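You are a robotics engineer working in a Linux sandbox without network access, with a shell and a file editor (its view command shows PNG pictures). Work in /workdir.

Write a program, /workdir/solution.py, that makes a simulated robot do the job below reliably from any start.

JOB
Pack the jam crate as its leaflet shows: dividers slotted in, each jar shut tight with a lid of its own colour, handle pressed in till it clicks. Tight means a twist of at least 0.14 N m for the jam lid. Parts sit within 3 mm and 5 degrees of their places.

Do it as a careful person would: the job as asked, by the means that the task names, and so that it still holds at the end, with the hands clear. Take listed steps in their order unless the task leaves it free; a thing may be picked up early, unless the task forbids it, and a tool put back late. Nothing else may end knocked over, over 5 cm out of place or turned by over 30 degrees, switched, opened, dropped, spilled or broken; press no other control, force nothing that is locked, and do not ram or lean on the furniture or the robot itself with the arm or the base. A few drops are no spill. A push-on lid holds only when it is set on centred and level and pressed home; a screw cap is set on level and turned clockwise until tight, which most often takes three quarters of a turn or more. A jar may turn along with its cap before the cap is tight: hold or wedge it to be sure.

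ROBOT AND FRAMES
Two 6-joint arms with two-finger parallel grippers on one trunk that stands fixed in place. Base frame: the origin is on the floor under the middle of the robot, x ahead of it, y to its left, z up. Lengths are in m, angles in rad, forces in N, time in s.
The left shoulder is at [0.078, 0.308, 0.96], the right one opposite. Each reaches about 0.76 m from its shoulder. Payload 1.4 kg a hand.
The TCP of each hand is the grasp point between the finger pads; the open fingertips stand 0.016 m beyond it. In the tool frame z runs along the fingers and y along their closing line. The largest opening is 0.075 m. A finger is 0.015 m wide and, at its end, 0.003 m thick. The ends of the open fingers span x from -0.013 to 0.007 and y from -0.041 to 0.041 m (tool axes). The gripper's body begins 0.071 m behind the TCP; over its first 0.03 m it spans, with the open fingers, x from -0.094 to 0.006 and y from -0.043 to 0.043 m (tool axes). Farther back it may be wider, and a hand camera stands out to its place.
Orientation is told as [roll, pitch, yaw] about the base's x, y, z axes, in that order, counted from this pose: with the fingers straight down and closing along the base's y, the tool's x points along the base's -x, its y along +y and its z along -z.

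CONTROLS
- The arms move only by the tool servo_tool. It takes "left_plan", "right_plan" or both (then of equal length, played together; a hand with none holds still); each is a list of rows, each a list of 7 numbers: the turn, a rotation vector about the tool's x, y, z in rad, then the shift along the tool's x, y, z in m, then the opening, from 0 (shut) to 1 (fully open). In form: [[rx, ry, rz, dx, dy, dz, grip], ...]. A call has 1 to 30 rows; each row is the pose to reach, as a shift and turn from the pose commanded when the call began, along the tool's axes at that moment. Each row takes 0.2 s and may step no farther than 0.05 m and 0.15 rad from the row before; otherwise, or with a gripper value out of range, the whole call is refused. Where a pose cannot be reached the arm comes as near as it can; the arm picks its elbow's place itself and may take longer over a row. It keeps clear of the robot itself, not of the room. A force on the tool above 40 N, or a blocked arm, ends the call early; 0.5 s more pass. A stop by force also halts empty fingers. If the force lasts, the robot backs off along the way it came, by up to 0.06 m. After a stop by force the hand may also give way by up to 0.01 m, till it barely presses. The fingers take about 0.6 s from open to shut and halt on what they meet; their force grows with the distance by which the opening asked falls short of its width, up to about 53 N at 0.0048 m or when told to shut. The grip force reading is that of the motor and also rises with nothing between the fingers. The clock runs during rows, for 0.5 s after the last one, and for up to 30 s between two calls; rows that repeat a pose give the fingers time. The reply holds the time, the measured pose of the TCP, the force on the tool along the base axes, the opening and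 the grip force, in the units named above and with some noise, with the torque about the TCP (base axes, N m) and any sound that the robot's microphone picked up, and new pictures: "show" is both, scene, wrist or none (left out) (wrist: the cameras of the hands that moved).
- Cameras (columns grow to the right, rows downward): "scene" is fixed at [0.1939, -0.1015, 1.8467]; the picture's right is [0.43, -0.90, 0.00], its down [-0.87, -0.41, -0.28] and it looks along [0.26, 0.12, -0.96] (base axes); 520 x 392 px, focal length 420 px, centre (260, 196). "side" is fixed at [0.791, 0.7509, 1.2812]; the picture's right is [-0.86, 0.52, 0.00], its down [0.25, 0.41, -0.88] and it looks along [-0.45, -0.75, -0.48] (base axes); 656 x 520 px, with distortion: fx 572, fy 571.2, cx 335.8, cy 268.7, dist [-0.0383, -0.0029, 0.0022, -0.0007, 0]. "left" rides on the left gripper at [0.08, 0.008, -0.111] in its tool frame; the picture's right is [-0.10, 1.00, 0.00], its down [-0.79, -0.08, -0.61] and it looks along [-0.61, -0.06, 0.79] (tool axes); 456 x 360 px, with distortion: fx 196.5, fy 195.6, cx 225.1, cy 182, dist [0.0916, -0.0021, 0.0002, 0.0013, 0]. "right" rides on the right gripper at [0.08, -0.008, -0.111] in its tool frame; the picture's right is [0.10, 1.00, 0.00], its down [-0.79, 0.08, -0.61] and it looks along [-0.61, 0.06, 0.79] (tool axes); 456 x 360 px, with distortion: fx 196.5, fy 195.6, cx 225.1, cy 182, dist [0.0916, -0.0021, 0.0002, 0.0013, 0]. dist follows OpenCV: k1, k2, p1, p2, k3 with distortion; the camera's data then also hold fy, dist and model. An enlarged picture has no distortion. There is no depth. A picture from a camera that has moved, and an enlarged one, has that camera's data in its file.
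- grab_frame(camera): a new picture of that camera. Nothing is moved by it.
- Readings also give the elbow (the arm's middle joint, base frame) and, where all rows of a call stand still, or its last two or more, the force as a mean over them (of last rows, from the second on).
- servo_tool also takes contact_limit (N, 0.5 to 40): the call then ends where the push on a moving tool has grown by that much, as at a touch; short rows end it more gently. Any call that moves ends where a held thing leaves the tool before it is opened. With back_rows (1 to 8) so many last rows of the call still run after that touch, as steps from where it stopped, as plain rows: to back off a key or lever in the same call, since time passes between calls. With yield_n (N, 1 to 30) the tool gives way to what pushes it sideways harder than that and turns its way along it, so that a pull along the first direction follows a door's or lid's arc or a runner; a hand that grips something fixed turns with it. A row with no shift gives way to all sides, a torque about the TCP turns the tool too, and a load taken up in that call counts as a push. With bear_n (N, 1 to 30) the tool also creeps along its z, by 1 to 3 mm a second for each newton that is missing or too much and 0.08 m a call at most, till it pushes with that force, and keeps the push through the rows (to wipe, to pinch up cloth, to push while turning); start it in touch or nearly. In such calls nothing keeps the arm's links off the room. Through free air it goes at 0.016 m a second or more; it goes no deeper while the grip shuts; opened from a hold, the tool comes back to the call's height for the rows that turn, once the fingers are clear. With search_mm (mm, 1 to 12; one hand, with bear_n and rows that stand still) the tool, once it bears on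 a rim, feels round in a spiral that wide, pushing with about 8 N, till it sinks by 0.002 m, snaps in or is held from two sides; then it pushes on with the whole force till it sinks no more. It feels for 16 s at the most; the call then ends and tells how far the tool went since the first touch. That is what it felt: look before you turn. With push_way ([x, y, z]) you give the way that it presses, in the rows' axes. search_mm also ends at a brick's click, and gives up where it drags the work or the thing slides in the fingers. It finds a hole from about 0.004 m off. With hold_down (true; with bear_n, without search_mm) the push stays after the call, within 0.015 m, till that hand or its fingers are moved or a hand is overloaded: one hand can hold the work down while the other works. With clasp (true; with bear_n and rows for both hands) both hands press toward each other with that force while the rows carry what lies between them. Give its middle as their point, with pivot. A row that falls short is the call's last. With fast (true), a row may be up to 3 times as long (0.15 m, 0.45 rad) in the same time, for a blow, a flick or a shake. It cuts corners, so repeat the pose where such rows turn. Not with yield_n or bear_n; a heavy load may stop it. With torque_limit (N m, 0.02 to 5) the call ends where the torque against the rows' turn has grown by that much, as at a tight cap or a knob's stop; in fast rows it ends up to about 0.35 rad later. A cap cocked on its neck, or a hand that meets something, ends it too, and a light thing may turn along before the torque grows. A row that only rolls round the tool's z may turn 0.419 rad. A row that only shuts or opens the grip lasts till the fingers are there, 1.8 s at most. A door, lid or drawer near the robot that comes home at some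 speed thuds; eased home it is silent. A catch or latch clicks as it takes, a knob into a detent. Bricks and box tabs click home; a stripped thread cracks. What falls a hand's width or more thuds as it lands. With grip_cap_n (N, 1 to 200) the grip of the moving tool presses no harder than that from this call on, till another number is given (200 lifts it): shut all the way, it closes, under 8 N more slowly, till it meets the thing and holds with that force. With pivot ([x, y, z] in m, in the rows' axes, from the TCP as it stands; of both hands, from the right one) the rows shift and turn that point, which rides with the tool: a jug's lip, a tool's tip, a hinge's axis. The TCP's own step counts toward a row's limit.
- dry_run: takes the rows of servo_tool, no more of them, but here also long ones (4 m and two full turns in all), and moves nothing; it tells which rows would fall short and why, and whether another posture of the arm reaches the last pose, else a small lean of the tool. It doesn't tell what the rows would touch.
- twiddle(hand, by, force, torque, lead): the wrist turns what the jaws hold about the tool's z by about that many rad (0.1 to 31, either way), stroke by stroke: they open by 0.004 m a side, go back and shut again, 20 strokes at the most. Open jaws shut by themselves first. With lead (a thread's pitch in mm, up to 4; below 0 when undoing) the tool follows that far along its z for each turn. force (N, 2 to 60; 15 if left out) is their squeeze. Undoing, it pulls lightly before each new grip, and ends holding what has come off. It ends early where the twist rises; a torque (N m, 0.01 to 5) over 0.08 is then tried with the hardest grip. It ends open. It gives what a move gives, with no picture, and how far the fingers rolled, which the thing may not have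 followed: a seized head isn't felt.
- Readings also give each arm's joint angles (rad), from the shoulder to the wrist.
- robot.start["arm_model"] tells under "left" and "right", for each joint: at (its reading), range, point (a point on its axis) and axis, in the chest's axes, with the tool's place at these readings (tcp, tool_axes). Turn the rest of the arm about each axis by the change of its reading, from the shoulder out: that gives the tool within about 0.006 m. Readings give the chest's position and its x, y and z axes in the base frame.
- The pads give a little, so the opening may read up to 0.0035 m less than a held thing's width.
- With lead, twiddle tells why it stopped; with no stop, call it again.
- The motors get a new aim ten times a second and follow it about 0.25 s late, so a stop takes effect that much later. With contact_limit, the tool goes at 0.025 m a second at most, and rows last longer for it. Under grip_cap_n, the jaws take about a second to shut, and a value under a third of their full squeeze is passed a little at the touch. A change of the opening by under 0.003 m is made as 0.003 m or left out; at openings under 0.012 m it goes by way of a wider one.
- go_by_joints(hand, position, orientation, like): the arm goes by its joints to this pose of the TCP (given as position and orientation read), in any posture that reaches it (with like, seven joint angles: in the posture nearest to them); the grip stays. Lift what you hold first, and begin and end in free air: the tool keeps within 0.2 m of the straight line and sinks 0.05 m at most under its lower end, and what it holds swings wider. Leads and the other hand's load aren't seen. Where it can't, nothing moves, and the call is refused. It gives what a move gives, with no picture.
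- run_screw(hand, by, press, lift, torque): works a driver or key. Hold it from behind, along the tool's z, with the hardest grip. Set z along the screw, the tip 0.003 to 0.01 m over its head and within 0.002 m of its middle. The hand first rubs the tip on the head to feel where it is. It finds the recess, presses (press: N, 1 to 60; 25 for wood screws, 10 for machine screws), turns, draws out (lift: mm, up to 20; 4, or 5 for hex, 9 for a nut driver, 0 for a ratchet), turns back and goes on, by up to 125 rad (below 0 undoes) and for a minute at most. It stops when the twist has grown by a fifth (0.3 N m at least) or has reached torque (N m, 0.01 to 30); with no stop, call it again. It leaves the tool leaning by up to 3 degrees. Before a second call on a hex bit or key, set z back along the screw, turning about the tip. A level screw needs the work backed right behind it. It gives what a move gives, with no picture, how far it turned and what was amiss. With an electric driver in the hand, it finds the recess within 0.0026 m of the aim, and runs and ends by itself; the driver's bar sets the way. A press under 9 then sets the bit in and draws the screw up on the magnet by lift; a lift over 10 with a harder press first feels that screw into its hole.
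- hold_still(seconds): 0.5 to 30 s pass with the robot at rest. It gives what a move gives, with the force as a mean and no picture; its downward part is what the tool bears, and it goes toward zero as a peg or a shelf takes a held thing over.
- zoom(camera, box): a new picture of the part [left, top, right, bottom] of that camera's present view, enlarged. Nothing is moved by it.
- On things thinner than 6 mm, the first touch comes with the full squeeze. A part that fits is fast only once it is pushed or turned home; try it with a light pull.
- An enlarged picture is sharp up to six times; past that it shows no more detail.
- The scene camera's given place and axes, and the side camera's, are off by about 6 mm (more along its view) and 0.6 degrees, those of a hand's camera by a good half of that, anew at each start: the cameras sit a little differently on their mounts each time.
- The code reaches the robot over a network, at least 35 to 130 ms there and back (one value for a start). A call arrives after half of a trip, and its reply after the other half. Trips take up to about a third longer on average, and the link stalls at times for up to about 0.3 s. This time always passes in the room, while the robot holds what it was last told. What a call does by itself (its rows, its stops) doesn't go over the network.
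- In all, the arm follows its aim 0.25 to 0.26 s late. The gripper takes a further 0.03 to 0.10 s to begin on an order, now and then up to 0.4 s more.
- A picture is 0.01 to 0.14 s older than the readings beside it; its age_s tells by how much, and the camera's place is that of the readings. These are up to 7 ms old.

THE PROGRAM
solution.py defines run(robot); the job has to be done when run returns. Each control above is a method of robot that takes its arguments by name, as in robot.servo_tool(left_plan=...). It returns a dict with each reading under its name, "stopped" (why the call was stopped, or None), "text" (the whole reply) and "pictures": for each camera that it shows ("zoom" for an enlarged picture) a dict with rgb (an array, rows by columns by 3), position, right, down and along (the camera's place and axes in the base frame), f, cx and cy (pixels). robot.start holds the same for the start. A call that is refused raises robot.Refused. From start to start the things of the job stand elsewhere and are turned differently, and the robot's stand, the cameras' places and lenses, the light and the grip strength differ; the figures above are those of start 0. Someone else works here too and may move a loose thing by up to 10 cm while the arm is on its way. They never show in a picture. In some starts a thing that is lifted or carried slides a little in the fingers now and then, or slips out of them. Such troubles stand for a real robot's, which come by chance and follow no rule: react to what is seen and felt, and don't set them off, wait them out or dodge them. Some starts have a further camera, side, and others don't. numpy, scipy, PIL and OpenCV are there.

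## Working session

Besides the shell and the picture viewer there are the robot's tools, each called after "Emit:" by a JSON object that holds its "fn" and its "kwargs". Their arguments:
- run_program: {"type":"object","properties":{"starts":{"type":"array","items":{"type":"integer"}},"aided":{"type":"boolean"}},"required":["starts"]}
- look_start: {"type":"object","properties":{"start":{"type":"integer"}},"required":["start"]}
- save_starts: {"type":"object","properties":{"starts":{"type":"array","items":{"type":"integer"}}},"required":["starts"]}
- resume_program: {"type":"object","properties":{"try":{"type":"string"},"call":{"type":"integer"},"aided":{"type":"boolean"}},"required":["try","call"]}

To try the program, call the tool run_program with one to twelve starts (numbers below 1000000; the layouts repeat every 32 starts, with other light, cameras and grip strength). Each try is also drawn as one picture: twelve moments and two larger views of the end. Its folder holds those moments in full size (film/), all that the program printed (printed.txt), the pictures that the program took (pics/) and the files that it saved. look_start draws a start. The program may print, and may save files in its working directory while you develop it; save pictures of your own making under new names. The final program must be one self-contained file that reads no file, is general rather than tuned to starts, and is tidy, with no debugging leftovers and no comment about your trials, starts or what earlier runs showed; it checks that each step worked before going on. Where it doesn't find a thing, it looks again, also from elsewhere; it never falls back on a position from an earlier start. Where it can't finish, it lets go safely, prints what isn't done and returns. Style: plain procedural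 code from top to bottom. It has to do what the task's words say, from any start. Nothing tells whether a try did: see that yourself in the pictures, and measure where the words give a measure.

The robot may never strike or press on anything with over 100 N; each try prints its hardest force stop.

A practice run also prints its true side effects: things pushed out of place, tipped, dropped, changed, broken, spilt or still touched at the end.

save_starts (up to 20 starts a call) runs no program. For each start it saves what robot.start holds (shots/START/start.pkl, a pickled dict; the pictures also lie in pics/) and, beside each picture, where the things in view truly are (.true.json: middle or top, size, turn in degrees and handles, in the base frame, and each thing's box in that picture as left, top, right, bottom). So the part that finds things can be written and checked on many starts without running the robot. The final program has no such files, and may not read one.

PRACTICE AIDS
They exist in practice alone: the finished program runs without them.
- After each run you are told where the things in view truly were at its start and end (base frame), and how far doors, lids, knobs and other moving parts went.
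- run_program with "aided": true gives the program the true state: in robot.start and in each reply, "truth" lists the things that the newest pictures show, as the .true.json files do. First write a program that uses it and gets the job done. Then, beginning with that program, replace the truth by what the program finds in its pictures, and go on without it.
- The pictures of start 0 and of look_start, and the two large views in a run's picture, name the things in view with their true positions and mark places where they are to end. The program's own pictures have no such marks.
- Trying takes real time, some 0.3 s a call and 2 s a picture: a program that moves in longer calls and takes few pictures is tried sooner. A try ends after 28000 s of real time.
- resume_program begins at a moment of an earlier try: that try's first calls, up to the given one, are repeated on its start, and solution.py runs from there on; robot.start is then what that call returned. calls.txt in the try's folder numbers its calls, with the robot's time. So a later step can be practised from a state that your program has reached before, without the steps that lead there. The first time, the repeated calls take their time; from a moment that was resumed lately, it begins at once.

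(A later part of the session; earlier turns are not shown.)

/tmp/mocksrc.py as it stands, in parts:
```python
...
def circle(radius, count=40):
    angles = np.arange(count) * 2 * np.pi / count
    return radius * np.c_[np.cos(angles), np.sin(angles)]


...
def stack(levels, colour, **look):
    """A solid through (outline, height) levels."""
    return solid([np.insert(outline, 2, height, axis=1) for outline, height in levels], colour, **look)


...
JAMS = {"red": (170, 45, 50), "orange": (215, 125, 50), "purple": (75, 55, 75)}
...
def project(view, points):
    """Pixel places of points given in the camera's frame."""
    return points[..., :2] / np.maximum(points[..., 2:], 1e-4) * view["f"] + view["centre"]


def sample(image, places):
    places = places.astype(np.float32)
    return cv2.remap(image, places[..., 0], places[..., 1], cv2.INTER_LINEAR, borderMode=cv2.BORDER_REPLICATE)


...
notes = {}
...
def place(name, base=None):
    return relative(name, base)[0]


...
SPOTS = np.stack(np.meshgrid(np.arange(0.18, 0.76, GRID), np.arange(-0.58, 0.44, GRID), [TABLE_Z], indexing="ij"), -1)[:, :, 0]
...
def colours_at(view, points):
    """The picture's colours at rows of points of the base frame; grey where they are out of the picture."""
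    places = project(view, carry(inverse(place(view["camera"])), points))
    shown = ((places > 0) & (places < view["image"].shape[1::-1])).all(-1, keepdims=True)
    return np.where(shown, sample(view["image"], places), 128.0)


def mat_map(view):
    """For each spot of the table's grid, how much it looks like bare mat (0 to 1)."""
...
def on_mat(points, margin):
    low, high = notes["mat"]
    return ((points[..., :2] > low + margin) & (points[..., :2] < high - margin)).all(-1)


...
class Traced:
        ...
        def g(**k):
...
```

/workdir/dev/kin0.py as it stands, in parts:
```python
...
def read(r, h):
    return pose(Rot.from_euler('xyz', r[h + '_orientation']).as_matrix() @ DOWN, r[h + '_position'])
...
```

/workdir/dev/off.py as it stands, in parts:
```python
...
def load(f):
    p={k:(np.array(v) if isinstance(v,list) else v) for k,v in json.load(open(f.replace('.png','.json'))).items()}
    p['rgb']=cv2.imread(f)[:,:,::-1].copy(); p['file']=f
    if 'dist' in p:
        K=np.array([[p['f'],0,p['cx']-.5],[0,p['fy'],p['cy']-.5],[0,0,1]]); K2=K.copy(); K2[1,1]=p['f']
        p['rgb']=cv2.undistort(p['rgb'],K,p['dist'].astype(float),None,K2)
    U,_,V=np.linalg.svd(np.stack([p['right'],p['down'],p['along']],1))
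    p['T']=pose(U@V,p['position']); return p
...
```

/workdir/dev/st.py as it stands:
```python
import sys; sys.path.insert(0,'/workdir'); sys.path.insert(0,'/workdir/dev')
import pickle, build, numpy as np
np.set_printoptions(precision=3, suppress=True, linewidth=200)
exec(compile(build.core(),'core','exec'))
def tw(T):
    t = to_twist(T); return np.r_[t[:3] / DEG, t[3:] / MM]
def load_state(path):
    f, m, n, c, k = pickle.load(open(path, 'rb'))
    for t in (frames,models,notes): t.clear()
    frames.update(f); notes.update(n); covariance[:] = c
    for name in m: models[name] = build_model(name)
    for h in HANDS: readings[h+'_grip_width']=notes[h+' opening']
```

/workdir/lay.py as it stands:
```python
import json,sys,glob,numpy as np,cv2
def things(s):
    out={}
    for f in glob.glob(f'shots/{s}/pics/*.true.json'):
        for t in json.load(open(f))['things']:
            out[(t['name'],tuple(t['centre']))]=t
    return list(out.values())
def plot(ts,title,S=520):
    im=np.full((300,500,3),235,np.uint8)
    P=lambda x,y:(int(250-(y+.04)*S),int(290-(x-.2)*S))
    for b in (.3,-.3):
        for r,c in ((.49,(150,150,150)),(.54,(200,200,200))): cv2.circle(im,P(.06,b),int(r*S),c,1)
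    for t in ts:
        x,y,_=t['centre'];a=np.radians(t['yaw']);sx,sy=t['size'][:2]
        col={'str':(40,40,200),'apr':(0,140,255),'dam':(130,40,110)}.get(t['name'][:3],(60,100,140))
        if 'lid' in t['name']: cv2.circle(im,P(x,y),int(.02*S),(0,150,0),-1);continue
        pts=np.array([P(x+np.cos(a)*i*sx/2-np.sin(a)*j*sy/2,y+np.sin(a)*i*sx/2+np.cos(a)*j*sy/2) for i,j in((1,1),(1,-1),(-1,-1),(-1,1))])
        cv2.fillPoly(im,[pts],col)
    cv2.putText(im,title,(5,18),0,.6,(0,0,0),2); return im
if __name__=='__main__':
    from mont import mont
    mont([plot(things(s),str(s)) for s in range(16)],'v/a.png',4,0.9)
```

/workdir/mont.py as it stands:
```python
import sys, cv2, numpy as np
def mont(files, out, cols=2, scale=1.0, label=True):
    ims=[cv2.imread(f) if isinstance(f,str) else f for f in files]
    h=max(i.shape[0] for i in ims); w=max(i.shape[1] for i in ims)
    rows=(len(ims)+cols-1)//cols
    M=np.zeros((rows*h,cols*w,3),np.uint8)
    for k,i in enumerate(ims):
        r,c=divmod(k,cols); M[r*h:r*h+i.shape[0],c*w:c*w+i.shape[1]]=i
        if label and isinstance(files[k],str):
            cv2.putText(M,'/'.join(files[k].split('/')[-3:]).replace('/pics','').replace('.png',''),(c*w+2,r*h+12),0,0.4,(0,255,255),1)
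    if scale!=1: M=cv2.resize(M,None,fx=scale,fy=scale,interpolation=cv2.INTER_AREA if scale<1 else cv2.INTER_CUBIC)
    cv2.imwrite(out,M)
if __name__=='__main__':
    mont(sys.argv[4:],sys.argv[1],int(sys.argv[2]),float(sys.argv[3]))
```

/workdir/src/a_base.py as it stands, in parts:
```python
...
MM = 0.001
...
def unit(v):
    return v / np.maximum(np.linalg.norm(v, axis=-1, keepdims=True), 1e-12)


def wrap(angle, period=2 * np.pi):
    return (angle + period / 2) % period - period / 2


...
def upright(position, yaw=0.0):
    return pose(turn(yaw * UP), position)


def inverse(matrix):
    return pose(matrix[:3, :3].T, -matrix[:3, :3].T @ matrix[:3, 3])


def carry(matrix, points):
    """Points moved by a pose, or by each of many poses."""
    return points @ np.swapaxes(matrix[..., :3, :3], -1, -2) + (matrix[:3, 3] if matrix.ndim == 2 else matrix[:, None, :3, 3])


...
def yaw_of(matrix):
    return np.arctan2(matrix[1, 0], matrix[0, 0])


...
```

Emit:
{"fn": "run_program", "kwargs": {"starts": [33,34,35,37,38,39,40,44]}}

```text
start 33: the program ran to its end; ended at 21 s after 36 calls; force stops 0; side effects: none; picture: runs/017_start33/film.png
truly, at the start (base frame, m): jam crate middle [0.515, -0.08, 0.76], turned -90.0 degrees; short divider middle [0.531, -0.238, 0.763], turned 2.0 degrees; short divider middle [0.533, -0.278, 0.763], turned 2.0 degrees; long divider middle [0.534, -0.318, 0.763], turned 2.0 degrees; strawberry jam jar middle [0.394, 0.095, 0.773], turned -115.0 degrees; strawberry jam jar middle [0.566, 0.087, 0.773], turned 149.0 degrees; apricot jam jar middle [0.477, 0.072, 0.773], turned -93.0 degrees; apricot jam jar middle [0.313, 0.102, 0.773], turned -167.0 degrees; damson jam jar middle [0.368, 0.21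, 0.773], turned -16.0 degrees; damson jam jar middle [0.55, 0.193, 0.773], turned -13.0 degrees; jam lid middle [0.392, -0.096, 0.747], turned -126.0 degrees; jam lid middle [0.33, -0.349, 0.747], turned 0.0 degrees; jam lid middle [0.342, -0.001, 0.747], turned 46.0 degrees; jam lid middle [0.408, -0.172, 0.747], turned 89.0 degrees; jam lid middle [0.354, -0.276, 0.747], turned -22.0 degrees; jam lid middle [0.616, -0.174, 0.747], turned -165.0 degrees
truly, at the end (base frame, m): jam crate middle [0.515, -0.08, 0.76], turned -90.0 degrees; short divider middle [0.531, -0.238, 0.763], turned 2.0 degrees; short divider middle [0.533, -0.278, 0.763], turned 2.0 degrees; long divider middle [0.534, -0.318, 0.763], turned 2.0 degrees; strawberry jam jar middle [0.394, 0.095, 0.773], turned -115.0 degrees; strawberry jam jar middle [0.566, 0.087, 0.773], turned 149.0 degrees; apricot jam jar middle [0.477, 0.072, 0.773], turned -93.0 degrees; apricot jam jar middle [0.313, 0.102, 0.773], turned -167.0 degrees; damson jam jar middle [0.368, 0.21, 0.773], turned -16.0 degrees; damson jam jar middle [0.55, 0.193, 0.773], turned -13.0 degrees; jam lid middle [0.392, -0.096, 0.747], turned -126.0 degrees; jam lid middle [0.33, -0.349, 0.747], turned 0.0 degrees; jam lid middle [0.342, -0.001, 0.747], turned 46.0 degrees; jam lid middle [0.408, -0.172, 0.747], turned 89.0 degrees; jam lid middle [0.354, -0.276, 0.747], turned -22.0 degrees; jam lid middle [0.616, -0.174, 0.747], turned -165.0 degrees
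12

start 34: the program ran to its end; ended at 18 s after 26 calls; force stops 0; side effects: none; picture: runs/017_start34/film.png
truly, at the start (base frame, m): jam crate middle [0.509, 0.021, 0.76], turned -87.0 degrees; short divider middle [0.521, -0.123, 0.763], turned -3.0 degrees; short divider middle [0.519, -0.163, 0.763], turned -3.0 degrees; long divider middle [0.517, -0.203, 0.763], turned -3.0 degrees; strawberry jam jar middle [0.387, 0.211, 0.773], turned -49.0 degrees; strawberry jam jar middle [0.6, 0.301, 0.773], turned 31.0 degrees; apricot jam jar middle [0.471, 0.198, 0.773], turned -74.0 degrees; apricot jam jar middle [0.363, 0.313, 0.773], turned 176.0 degrees; damson jam jar middle [0.604, 0.176, 0.773], turned 74.0 degrees; damson jam jar middle [0.492, 0.301, 0.773], turned -69.0 degrees; jam lid middle [0.617, 0.023, 0.747], turned 17.0 degrees; jam lid middle [0.333, 0.025, 0.747], turned 94.0 degrees; jam lid middle [0.396, 0.023, 0.747], turned -89.0 degrees; jam lid middle [0.648, -0.05, 0.747], turned -55.0 degrees; jam lid middle [0.365, -0.105, 0.747], turned -65.0 degrees; jam lid middle [0.376, 0.13, 0.747], turned -170.0 degrees
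truly, at the end (base frame, m): jam crate middle [0.509, 0.021, 0.76], turned -87.0 degrees; short divider middle [0.521, -0.123, 0.763], turned -3.0 degrees; short divider middle [0.519, -0.163, 0.763], turned -3.0 degrees; long divider middle [0.517, -0.203, 0.763], turned -3.0 degrees; strawberry jam jar middle [0.387, 0.211, 0.773], turned -49.0 degrees; strawberry jam jar middle [0.6, 0.301, 0.773], turned 31.0 degrees; apricot jam jar middle [0.471, 0.198, 0.773], turned -74.0 degrees; apricot jam jar middle [0.363, 0.313, 0.773], turned 176.0 degrees; damson jam jar middle [0.604, 0.176, 0.773], turned 74.0 degrees; damson jam jar middle [0.492, 0.301, 0.773], turned -69.0 degrees; jam lid middle [0.617, 0.023, 0.747], turned 17.0 degrees; jam lid middle [0.333, 0.025, 0.747], turned 94.0 degrees; jam lid middle [0.396, 0.023, 0.747], turned -89.0 degrees; jam lid middle [0.648, -0.05, 0.747], turned -55.0 degrees; jam lid middle [0.365, -0.105, 0.747], turned -65.0 degrees; jam lid middle [0.376, 0.13, 0.747], turned -170.0 degrees
14

start 35: the program ran to its end; ended at 17 s after 25 calls; force stops 0; side effects: none; picture: runs/017_start35/film.png
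truly, at the start (base frame, m): jam crate middle [0.605, 0.025, 0.76], turned 79.0 degrees; short divider middle [0.561, -0.138, 0.763], turned 10.0 degrees; short divider middle [0.568, -0.177, 0.763], turned 10.0 degrees; long divider middle [0.574, -0.217, 0.763], turned 10.0 degrees; strawberry jam jar middle [0.367, 0.112, 0.773], turned -35.0 degrees; strawberry jam jar middle [0.589, 0.321, 0.773], turned 74.0 degrees; apricot jam jar middle [0.563, 0.179, 0.773], turned -94.0 degrees; apricot jam jar middle [0.407, 0.316, 0.773], turned 138.0 degrees; damson jam jar middle [0.636, 0.223, 0.773], turned 2.0 degrees; damson jam jar middle [0.491, 0.261, 0.773], turned 24.0 degrees; jam lid middle [0.45, -0.02, 0.747], turned -106.0 degrees; jam lid middle [0.403, -0.254, 0.747], turned 9.0 degrees; jam lid middle [0.454, 0.101, 0.747], turned -123.0 degrees; jam lid middle [0.4, -0.107, 0.747], turned 160.0 degrees; jam lid middle [0.395, -0.18, 0.747], turned -32.0 degrees; jam lid middle [0.383, -0.03, 0.747], turned 111.0 degrees
truly, at the end (base frame, m): jam crate middle [0.605, 0.025, 0.76], turned 79.0 degrees; short divider middle [0.561, -0.138, 0.763], turned 10.0 degrees; short divider middle [0.568, -0.177, 0.763], turned 10.0 degrees; long divider middle [0.574, -0.217, 0.763], turned 10.0 degrees; strawberry jam jar middle [0.367, 0.112, 0.773], turned -35.0 degrees; strawberry jam jar middle [0.589, 0.321, 0.773], turned 74.0 degrees; apricot jam jar middle [0.563, 0.179, 0.773], turned -94.0 degrees; apricot jam jar middle [0.407, 0.316, 0.773], turned 138.0 degrees; damson jam jar middle [0.636, 0.223, 0.773], turned 2.0 degrees; damson jam jar middle [0.491, 0.261, 0.773], turned 24.0 degrees; jam lid middle [0.45, -0.02, 0.747], turned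 -106.0 degrees; jam lid middle [0.403, -0.254, 0.747], turned 9.0 degrees; jam lid middle [0.454, 0.101, 0.747], turned -123.0 degrees; jam lid middle [0.4, -0.107, 0.747], turned 160.0 degrees; jam lid middle [0.395, -0.18, 0.747], turned -32.0 degrees; jam lid middle [0.383, -0.03, 0.747], turned 111.0 degrees
14

start 37: the program ran to its end; ended at 18 s after 26 calls; force stops 0; side effects: none; picture: runs/017_start37/film.png
truly, at the start (base frame, m): jam crate middle [0.505, -0.038, 0.76], turned -93.0 degrees; short divider middle [0.522, -0.185, 0.763], turned -2.0 degrees; short divider middle [0.52, -0.225, 0.763], turned -2.0 degrees; long divider middle [0.519, -0.265, 0.763], turned -2.0 degrees; strawberry jam jar middle [0.458, 0.121, 0.773], turned -118.0 degrees; strawberry jam jar middle [0.517, 0.21, 0.773], turned 74.0 degrees; apricot jam jar middle [0.373, 0.141, 0.773], turned 84.0 degrees; apricot jam jar middle [0.415, 0.246, 0.773], turned -152.0 degrees; damson jam jar middle [0.611, 0.121, 0.773], turned 176.0 degrees; damson jam jar middle [0.602, 0.216, 0.773], turned 0.0 degrees; jam lid middle [0.366, -0.057, 0.747], turned 96.0 degrees; jam lid middle [0.329, -0.323, 0.747], turned -121.0 degrees; jam lid middle [0.614, -0.109, 0.747], turned 77.0 degrees; jam lid middle [0.345, -0.14, 0.747], turned -43.0 degrees; jam lid middle [0.366, -0.228, 0.747], turned -38.0 degrees; jam lid middle [0.361, 0.018, 0.747], turned -71.0 degrees
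truly, at the end (base frame, m): jam crate middle [0.505, -0.038, 0.76], turned -93.0 degrees; short divider middle [0.522, -0.185, 0.763], turned -2.0 degrees; short divider middle [0.52, -0.225, 0.763], turned -2.0 degrees; long divider middle [0.519, -0.265, 0.763], turned -2.0 degrees; strawberry jam jar middle [0.458, 0.121, 0.773], turned -118.0 degrees; strawberry jam jar middle [0.517, 0.21, 0.773], turned 74.0 degrees; apricot jam jar middle [0.373, 0.141, 0.773], turned 84.0 degrees; apricot jam jar middle [0.415, 0.246, 0.773], turned -152.0 degrees; damson jam jar middle [0.611, 0.121, 0.773], turned 176.0 degrees; damson jam jar middle [0.602, 0.216, 0.773], turned 0.0 degrees; jam lid middle [0.366, -0.057, 0.747], turned 96.0 degrees; jam lid middle [0.329, -0.323, 0.747], turned -121.0 degrees; jam lid middle [0.614, -0.109, 0.747], turned 77.0 degrees; jam lid middle [0.345, -0.14, 0.747], turned -43.0 degrees; jam lid middle [0.366, -0.228, 0.747], turned -38.0 degrees; jam lid middle [0.361, 0.018, 0.747], turned -71.0 degrees
14

start 38: the program ran to its end; ended at 21 s after 36 calls; force stops 0; side effects: none; picture: runs/017_start38/film.png
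truly, at the start (base frame, m): jam crate middle [0.469, -0.043, 0.76], turned -90.0 degrees; short divider middle [0.473, -0.198, 0.763], turned 0.0 degrees; short divider middle [0.473, -0.238, 0.763], turned 0.0 degrees; long divider middle [0.474, -0.278, 0.763], turned 0.0 degrees; strawberry jam jar middle [0.344, 0.111, 0.773], turned 77.0 degrees; strawberry jam jar middle [0.444, 0.247, 0.773], turned -82.0 degrees; apricot jam jar middle [0.347, -0.041, 0.773], turned 152.0 degrees; apricot jam jar middle [0.342, 0.274, 0.773], turned -74.0 degrees; damson jam jar middle [0.451, 0.115, 0.773], turned 84.0 degrees; damson jam jar middle [0.583, -0.09, 0.773], turned -176.0 degrees; jam lid middle [0.529, 0.147, 0.747], turned 176.0 degrees; jam lid middle [0.325, -0.163, 0.747], turned 169.0 degrees; jam lid middle [0.263, 0.088, 0.747], turned -114.0 degrees; jam lid middle [0.26, -0.008, 0.747], turned 4.0 degrees; jam lid middle [0.291, -0.233, 0.747], turned -36.0 degrees; jam lid middle [0.348, 0.2, 0.747], turned -174.0 degrees
truly, at the end (base frame, m): jam crate middle [0.469, -0.043, 0.76], turned -90.0 degrees; short divider middle [0.473, -0.198, 0.763], turned 0.0 degrees; short divider middle [0.473, -0.238, 0.763], turned 0.0 degrees; long divider middle [0.474, -0.278, 0.763], turned 0.0 degrees; strawberry jam jar middle [0.344, 0.111, 0.773], turned 77.0 degrees; strawberry jam jar middle [0.444, 0.247, 0.773], turned -82.0 degrees; apricot jam jar middle [0.347, -0.041, 0.773], turned 152.0 degrees; apricot jam jar middle [0.342, 0.274, 0.773], turned -74.0 degrees; damson jam jar middle [0.451, 0.115, 0.773], turned 84.0 degrees; damson jam jar middle [0.583, -0.09, 0.773], turned -176.0 degrees; jam lid middle [0.529, 0.147, 0.747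], turned 176.0 degrees; jam lid middle [0.325, -0.163, 0.747], turned 169.0 degrees; jam lid middle [0.263, 0.088, 0.747], turned -114.0 degrees; jam lid middle [0.26, -0.008, 0.747], turned 4.0 degrees; jam lid middle [0.291, -0.233, 0.747], turned -36.0 degrees; jam lid middle [0.348, 0.2, 0.747], turned -174.0 degrees
13

start 39: the program ran to its end; ended at 17 s after 27 calls; force stops 0; side effects: none; picture: runs/017_start39/film.png
truly, at the start (base frame, m): jam crate middle [0.479, -0.01, 0.76], turned 8.0 degrees; short divider middle [0.482, -0.136, 0.763], turned 3.0 degrees; short divider middle [0.484, -0.176, 0.763], turned 3.0 degrees; long divider middle [0.486, -0.216, 0.763], turned 3.0 degrees; strawberry jam jar middle [0.294, 0.281, 0.773], turned -33.0 degrees; strawberry jam jar middle [0.544, 0.304, 0.773], turned -96.0 degrees; apricot jam jar middle [0.405, 0.207, 0.773], turned 66.0 degrees; apricot jam jar middle [0.36, 0.118, 0.773], turned 96.0 degrees; damson jam jar middle [0.556, 0.159, 0.773], turned -81.0 degrees; damson jam jar middle [0.438, 0.301, 0.773], turned -15.0 degrees; jam lid middle [0.55, 0.225, 0.747], turned -180.0 degrees; jam lid middle [0.298, -0.252, 0.747], turned -88.0 degrees; jam lid middle [0.476, 0.111, 0.747], turned 150.0 degrees; jam lid middle [0.297, -0.078, 0.747], turned -23.0 degrees; jam lid middle [0.305, -0.158, 0.747], turned -22.0 degrees; jam lid middle [0.297, 0.031, 0.747], turned -172.0 degrees
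truly, at the end (base frame, m): jam crate middle [0.479, -0.01, 0.76], turned 8.0 degrees; short divider middle [0.482, -0.136, 0.763], turned 3.0 degrees; short divider middle [0.484, -0.176, 0.763], turned 3.0 degrees; long divider middle [0.486, -0.216, 0.763], turned 3.0 degrees; strawberry jam jar middle [0.294, 0.281, 0.773], turned -33.0 degrees; strawberry jam jar middle [0.544, 0.304, 0.773], turned -96.0 degrees; apricot jam jar middle [0.405, 0.207, 0.773], turned 66.0 degrees; apricot jam jar middle [0.36, 0.118, 0.773], turned 96.0 degrees; damson jam jar middle [0.556, 0.159, 0.773], turned -81.0 degrees; damson jam jar middle [0.438, 0.301, 0.773], turned -15.0 degrees; jam lid middle [0.55, 0.225, 0.747], turned -180.0 degrees; jam lid middle [0.298, -0.252, 0.747], turned -88.0 degrees; jam lid middle [0.476, 0.111, 0.747], turned 150.0 degrees; jam lid middle [0.297, -0.078, 0.747], turned -23.0 degrees; jam lid middle [0.305, -0.158, 0.747], turned -22.0 degrees; jam lid middle [0.297, 0.031, 0.747], turned -172.0 degrees
14

start 40: the program ran to its end; ended at 19 s after 32 calls; force stops 0; side effects: none; picture: runs/017_start40/film.png
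truly, at the start (base frame, m): jam crate middle [0.545, -0.096, 0.76], turned -91.0 degrees; short divider middle [0.538, -0.246, 0.763], turned -2.0 degrees; short divider middle [0.537, -0.286, 0.763], turned -2.0 degrees; long divider middle [0.536, -0.326, 0.763], turned -2.0 degrees; strawberry jam jar middle [0.41, 0.088, 0.773], turned -56.0 degrees; strawberry jam jar middle [0.564, 0.228, 0.773], turned -102.0 degrees; apricot jam jar middle [0.662, -0.155, 0.773], turned -5.0 degrees; apricot jam jar middle [0.482, 0.191, 0.773], turned 92.0 degrees; damson jam jar middle [0.568, 0.082, 0.773], turned 146.0 degrees; damson jam jar middle [0.35, 0.199, 0.773], turned 171.0 degrees; jam lid middle [0.383, -0.076, 0.747], turned -92.0 degrees; jam lid middle [0.365, -0.349, 0.747], turned 60.0 degrees; jam lid middle [0.42, -0.14, 0.747], turned 1.0 degrees; jam lid middle [0.341, -0.181, 0.747], turned -47.0 degrees; jam lid middle [0.387, -0.279, 0.747], turned 165.0 degrees; jam lid middle [0.374, 0.01, 0.747], turned -91.0 degrees
truly, at the end (base frame, m): jam crate middle [0.545, -0.096, 0.76], turned -91.0 degrees; short divider middle [0.538, -0.246, 0.763], turned -2.0 degrees; short divider middle [0.537, -0.286, 0.763], turned -2.0 degrees; long divider middle [0.536, -0.326, 0.763], turned -2.0 degrees; strawberry jam jar middle [0.41, 0.088, 0.773], turned -56.0 degrees; strawberry jam jar middle [0.564, 0.228, 0.773], turned -102.0 degrees; apricot jam jar middle [0.662, -0.155, 0.773], turned -5.0 degrees; apricot jam jar middle [0.482, 0.191, 0.773], turned 92.0 degrees; damson jam jar middle [0.568, 0.082, 0.773], turned 146.0 degrees; damson jam jar middle [0.35, 0.199, 0.773], turned 171.0 degrees; jam lid middle [0.383, -0.076, 0.747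], turned -92.0 degrees; jam lid middle [0.365, -0.349, 0.747], turned 60.0 degrees; jam lid middle [0.42, -0.14, 0.747], turned 1.0 degrees; jam lid middle [0.341, -0.181, 0.747], turned -47.0 degrees; jam lid middle [0.387, -0.279, 0.747], turned 165.0 degrees; jam lid middle [0.374, 0.01, 0.747], turned -91.0 degrees
13

start 44: the program ran to its end; ended at 18 s after 29 calls; force stops 0; side effects: none; picture: runs/017_start44/film.png
truly, at the start (base frame, m): jam crate middle [0.522, 0.008, 0.76], turned 7.0 degrees; short divider middle [0.537, -0.213, 0.763], turned -1.0 degrees; short divider middle [0.536, -0.253, 0.763], turned -1.0 degrees; long divider middle [0.535, -0.293, 0.763], turned -1.0 degrees; strawberry jam jar middle [0.363, 0.04, 0.773], turned -175.0 degrees; strawberry jam jar middle [0.559, 0.264, 0.773], turned -7.0 degrees; apricot jam jar middle [0.48, 0.133, 0.773], turned -92.0 degrees; apricot jam jar middle [0.385, 0.282, 0.773], turned -83.0 degrees; damson jam jar middle [0.571, 0.177, 0.773], turned -96.0 degrees; damson jam jar middle [0.467, 0.226, 0.773], turned -132.0 degrees; jam lid middle [0.373, -0.056, 0.747], turned -104.0 degrees; jam lid middle [0.351, -0.32, 0.747], turned 146.0 degrees; jam lid middle [0.559, -0.114, 0.747], turned 31.0 degrees; jam lid middle [0.378, -0.138, 0.747], turned -44.0 degrees; jam lid middle [0.337, -0.225, 0.747], turned -1.0 degrees; jam lid middle [0.367, 0.2, 0.747], turned 127.0 degrees
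truly, at the end (base frame, m): jam crate middle [0.522, 0.008, 0.76], turned 7.0 degrees; short divider middle [0.537, -0.213, 0.763], turned -1.0 degrees; short divider middle [0.536, -0.253, 0.763], turned -1.0 degrees; long divider middle [0.535, -0.293, 0.763], turned -1.0 degrees; strawberry jam jar middle [0.363, 0.04, 0.773], turned -175.0 degrees; strawberry jam jar middle [0.559, 0.264, 0.773], turned -7.0 degrees; apricot jam jar middle [0.48, 0.133, 0.773], turned -92.0 degrees; apricot jam jar middle [0.385, 0.282, 0.773], turned -83.0 degrees; damson jam jar middle [0.571, 0.177, 0.773], turned -96.0 degrees; damson jam jar middle [0.467, 0.226, 0.773], turned -132.0 degrees; jam lid middle [0.373, -0.056, 0.747], turned -104.0 degrees; jam lid middle [0.351, -0.32, 0.747], turned 146.0 degrees; jam lid middle [0.559, -0.114, 0.747], turned 31.0 degrees; jam lid middle [0.378, -0.138, 0.747], turned -44.0 degrees; jam lid middle [0.337, -0.225, 0.747], turned -1.0 degrees; jam lid middle [0.367, 0.2, 0.747], turned 127.0 degrees
14
```

```bash
cd /workdir && for s in 33 38 40; do echo == $s; grep -E "fit" runs/017_start$s/trace.txt | awk '{printf "%s %s%s%s %s %s| ", $1,$5,$6,$7,$9,$NF=="REJECTED"?"REJ":""}'; echo; done
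cat > t1.py <<'EOF'
exec(open('/workdir/dev/st.py').read())
from mont import mont
import glob
ims=[]
for s in (33,38,40):
    d=f'runs/017_start{s}'; load_state(glob.glob(d+'/state*.pkl')[0]); v=pickle.load(open(d+'/whole.pkl','rb'))
    im=v['image'][:,:,::-1].clip(0,255).astype(np.uint8).copy()
    for n in models:
        u=project(v,place(n,'scene camera')[:3,3]); cv2.circle(im,(int(u[0]),int(u[1])),2,(0,255,0),-1)
    ims.append(im); ims.append(cv2.resize(cv2.cvtColor((mat_map(v)*255).astype(np.uint8)[::-1,::-1],cv2.COLOR_GRAY2BGR),None,fx=1.5,fy=1.5))
    print(s,[n for n in [f"{k} {c} {i}" for k in ('jar','lid') for c in JAMS for i in (1,2)] if n not in models],notes['mat'])
mont(ims,'v/a.png',2,1)
mont(sorted(glob.glob('runs/017_start*/snap*leaf.jpg')),'v/b.png',4,.7)
EOF
python3 t1.py
```

```text
== 33
[4 crateq0.75 486 | [5 rackq0.75 824 | [6 jarred1 0.77 | [7 jarorange1 0.77 | [8 jarred2 0.67 | [9 jarpurple1 0.50 | [10 jarpurple2 0.52 | [12 jarorange2 0.16 REJ| [14 jarorange2 0.10 REJ| [18 lidpurple1 0.42 | [19 lidpurple2 0.33 REJ| [20 lidorange1 0.13 REJ| [21 lidred1 0.66 | [22 lidorange1 0.77 | [23 lidorange2 0.08 REJ| [24 lidred2 0.64 | [26 lidorange2 0.07 REJ| [28 lidorange2 0.70 | 
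== 38
[4 crateq0.74 480 | [5 rackq0.76 766 | [6 jarpurple1 0.60 | [7 jarred1 0.77 | [8 jarorange1 0.83 | [9 jarred2 0.82 | [11 jarorange2 0.76 | [16 jarpurple2 0.57 | [17 lidpurple1 0.50 | [18 lidpurple2 0.34 REJ| [19 lidorange1 0.08 REJ| [20 lidorange1 0.66 | [21 lidorange2 0.70 | [22 lidred1 0.63 | [23 lidred2 0.58 | [28 lidpurple2 0.03 REJ| 
== 40
[4 crateq0.78 475 | [5 rackq0.78 747 | [6 jarred1 0.75 | [7 jarpurple1 0.71 | [8 jarred2 0.76 | [9 jarorange1 0.81 | [10 jarorange2 0.17 REJ| [11 jarpurple2 0.66 | [17 jarorange2 0.10 REJ| [18 lidpurple1 0.44 | [19 lidpurple2 0.50 | [20 lidorange1 0.11 REJ| [21 lidorange1 0.16 REJ| [22 lidorange1 0.75 | [23 lidred1 0.66 | [24 lidred2 0.67 | [25 lidorange2 0.73 | 
33 ['jar orange 2', 'lid purple 2'] [[ 0.294 -0.43 ]
 [ 0.672  0.437]]
38 ['lid purple 2'] [[ 0.234 -0.382]
 [ 0.609  0.437]]
40 ['jar orange 2'] [[ 0.291 -0.43 ]
 [ 0.675  0.437]]
```

View /workdir/v/a.png

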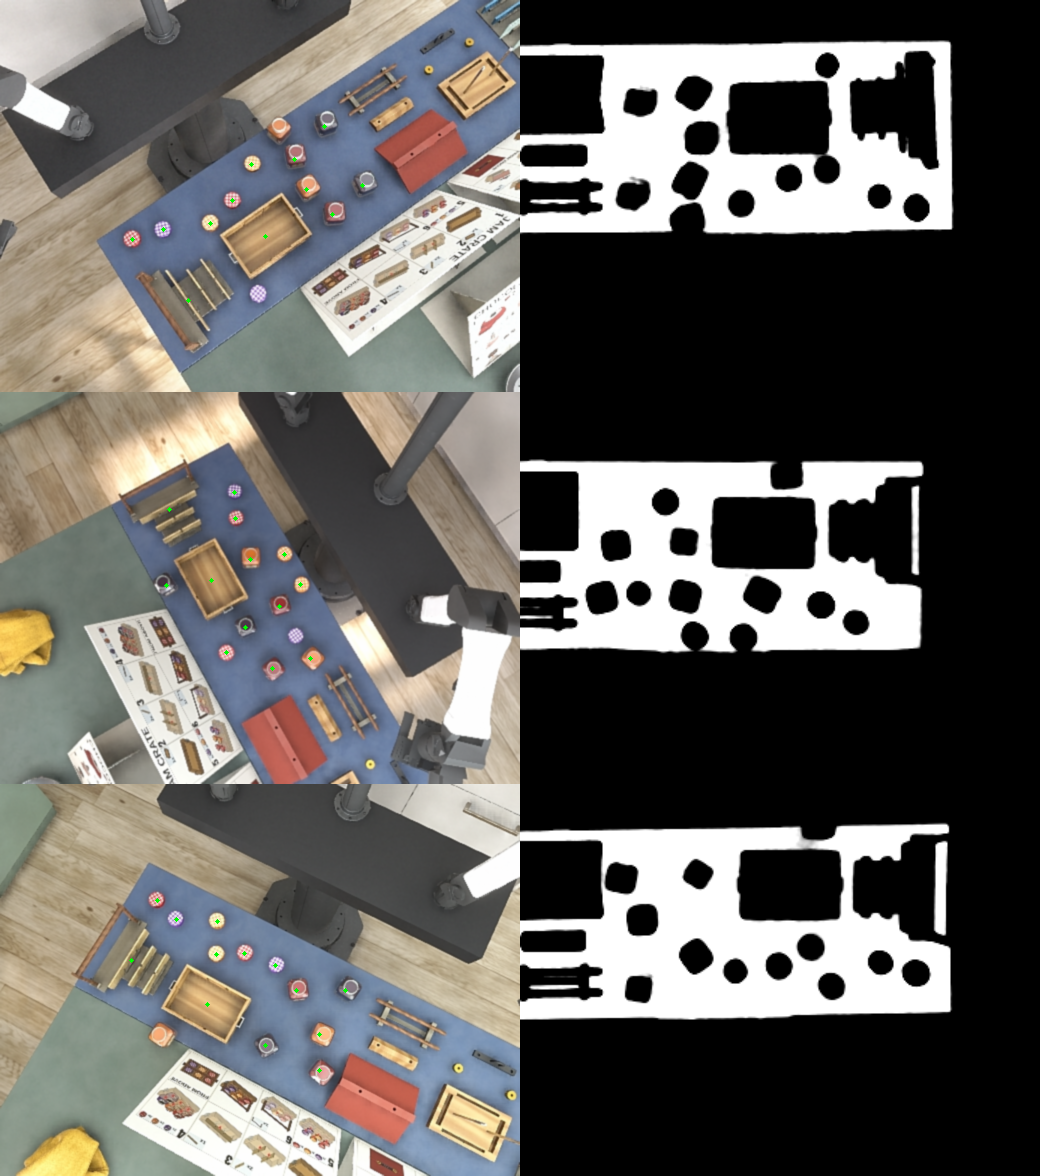

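View /workdir/v/b.png

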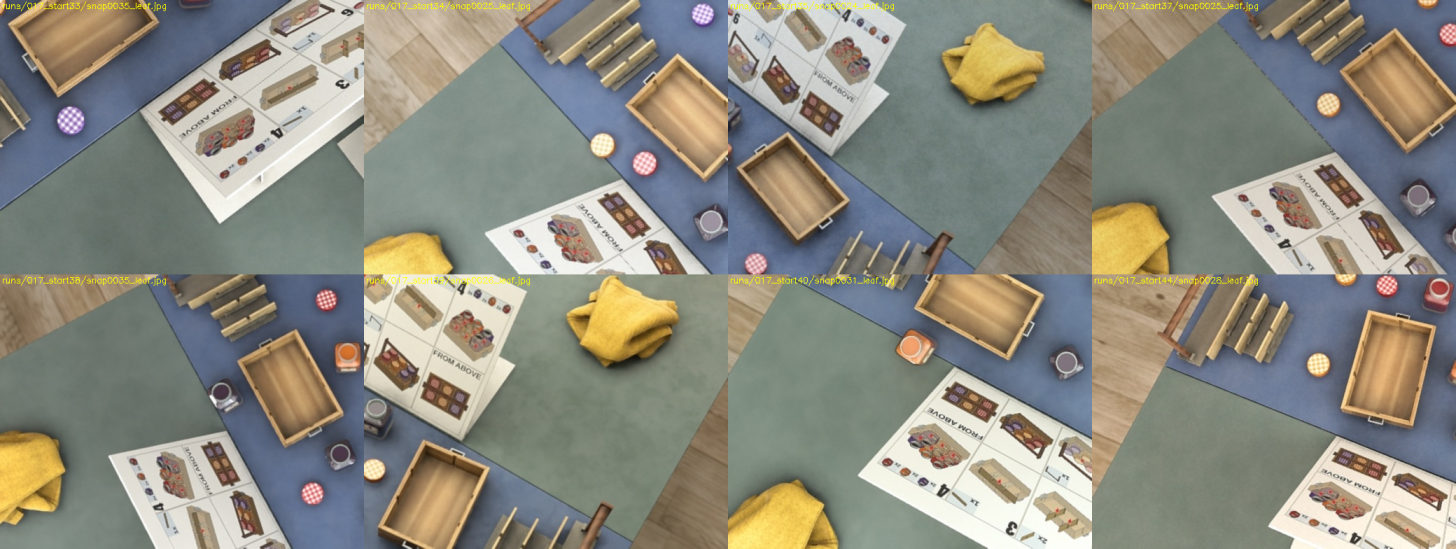

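```bash
cd /workdir && cat > t2.py <<'EOF'
exec(open('/workdir/dev/st.py').read())
from mont import mont
from lay import things
import glob
ims=[];rows=[]
for d in sorted(glob.glob('runs/017_start*')):
    s=int(d.split('start')[1]); ts=things(s%32)
    for n,v,P,W in pickle.load(open(d+'/jars.pkl','rb')):
        t=min(ts,key=lambda t:np.hypot(*(np.array(t['centre'][:2])-W[:2,3])))
        e=wrap(yaw_of(W)-np.radians(t['yaw']),np.pi)
        for k in range(4):
            T=P@upright((0,0,0),k*np.pi/2)
            u,z=np.meshgrid(np.arange(-25,25,1.),np.arange(52,0,-1.))
            pts=np.stack([u,np.full(u.shape,-25),z],-1)*MM
            c=-unit(inverse(T)[:3,3]-np.array([0,-25,25])*MM)[1]
            if c<0.04: continue
            p=sample(v['image'],project(v,carry(T,pts)))
            lab=abs(wrap(e+k*np.pi/2,np.pi))<np.pi/4
            rows.append((lab,c,p,n,s))
pickle.dump(rows,open('v/faces.pkl','wb'))
rows.sort(key=lambda r:(r[0],r[1]))
for lab,c,p,n,s in rows:
    im=cv2.resize(p[:,:,::-1].clip(0,255).astype(np.uint8),None,fx=1.5,fy=1.5); cv2.putText(im,'%s%.2f'%('L' if lab else '',c),(1,76),0,.4,(0,255,0),1); ims.append(im)
mont(ims,'v/a.png',16,1)
EOF
python3 t2.py
```

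```text
(no output)
```

View /workdir/v/a.png

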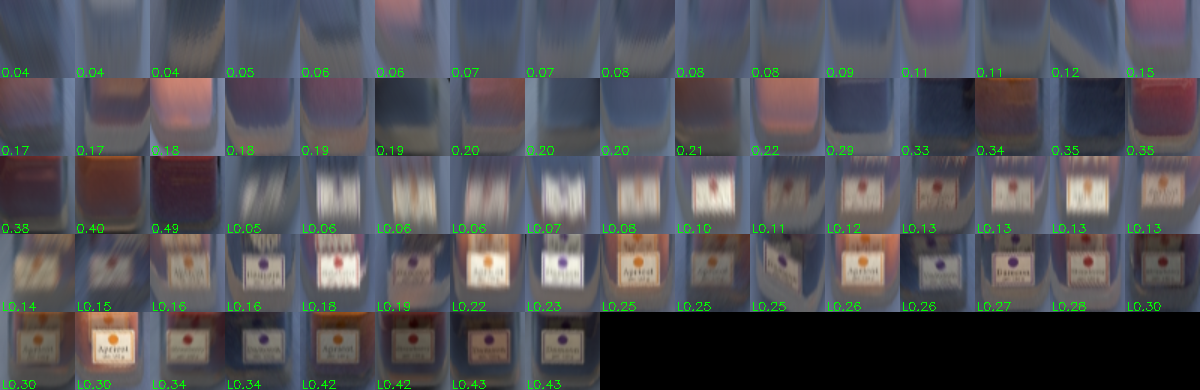

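```bash
cd /workdir && cat > t3.py <<'EOF'
import pickle,numpy as np
rows=pickle.load(open('v/faces.pkl','rb'))
for nm,f in (('curv',lambda g:np.abs(g[:,4:]-2*g[:,2:-2]+g[:,:-4]).mean()),('curv3',lambda g:np.abs(g[:,6:]-2*g[:,3:-3]+g[:,:-6]).mean()),('grad',lambda g:np.abs(np.diff(g,axis=1)).mean())):
    v={l:np.sort([f(np.log(p[18:38,8:43,1]+15)) for lab,c,p,n,s in rows if lab==l]) for l in (0,1)}
    print(nm,v[0][-5:].round(3),v[1][:6].round(3),np.median(v[0]).round(3),np.median(v[1]).round(3))
EOF
python3 t3.py
cat > t1.py <<'EOF'
exec(open('/workdir/dev/st.py').read())
from mont import mont
import glob
from scipy.ndimage import median_filter
ims=[]
for s in (33,38,40,34):
    d=f'runs/017_start{s}'; load_state(glob.glob(d+'/state*.pkl')[0]); v=pickle.load(open(d+'/whole.pkl','rb'))
    logs = np.log(cv2.blur(colours_at(v, SPOTS), (2, 2)) + 5)
    tint = logs - 0.8*logs.mean(-1,keepdims=True)
    plain = (1.5-np.linalg.norm(tint-median_filter(tint,(1,61,1)),axis=2)/0.08).clip(0,1)
    b=np.maximum(mat_map(v),plain*~on_mat(SPOTS,8*MM))
    ims.append(cv2.resize(cv2.cvtColor((b*255).astype(np.uint8)[::-1,::-1],cv2.COLOR_GRAY2BGR),None,fx=1.5,fy=1.5))
mont(ims,'v/a.png',2,1)
EOF
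python3 t1.py
```

```text
curv [0.044 0.049 0.052 0.055 0.057] [0.075 0.077 0.093 0.102 0.102 0.103] 0.024 0.144
curv3 [0.049 0.058 0.059 0.059 0.06 ] [0.111 0.114 0.114 0.117 0.122 0.123] 0.029 0.168
grad [0.025 0.029 0.03  0.031 0.032] [0.04  0.043 0.044 0.048 0.049 0.049] 0.015 0.077
```

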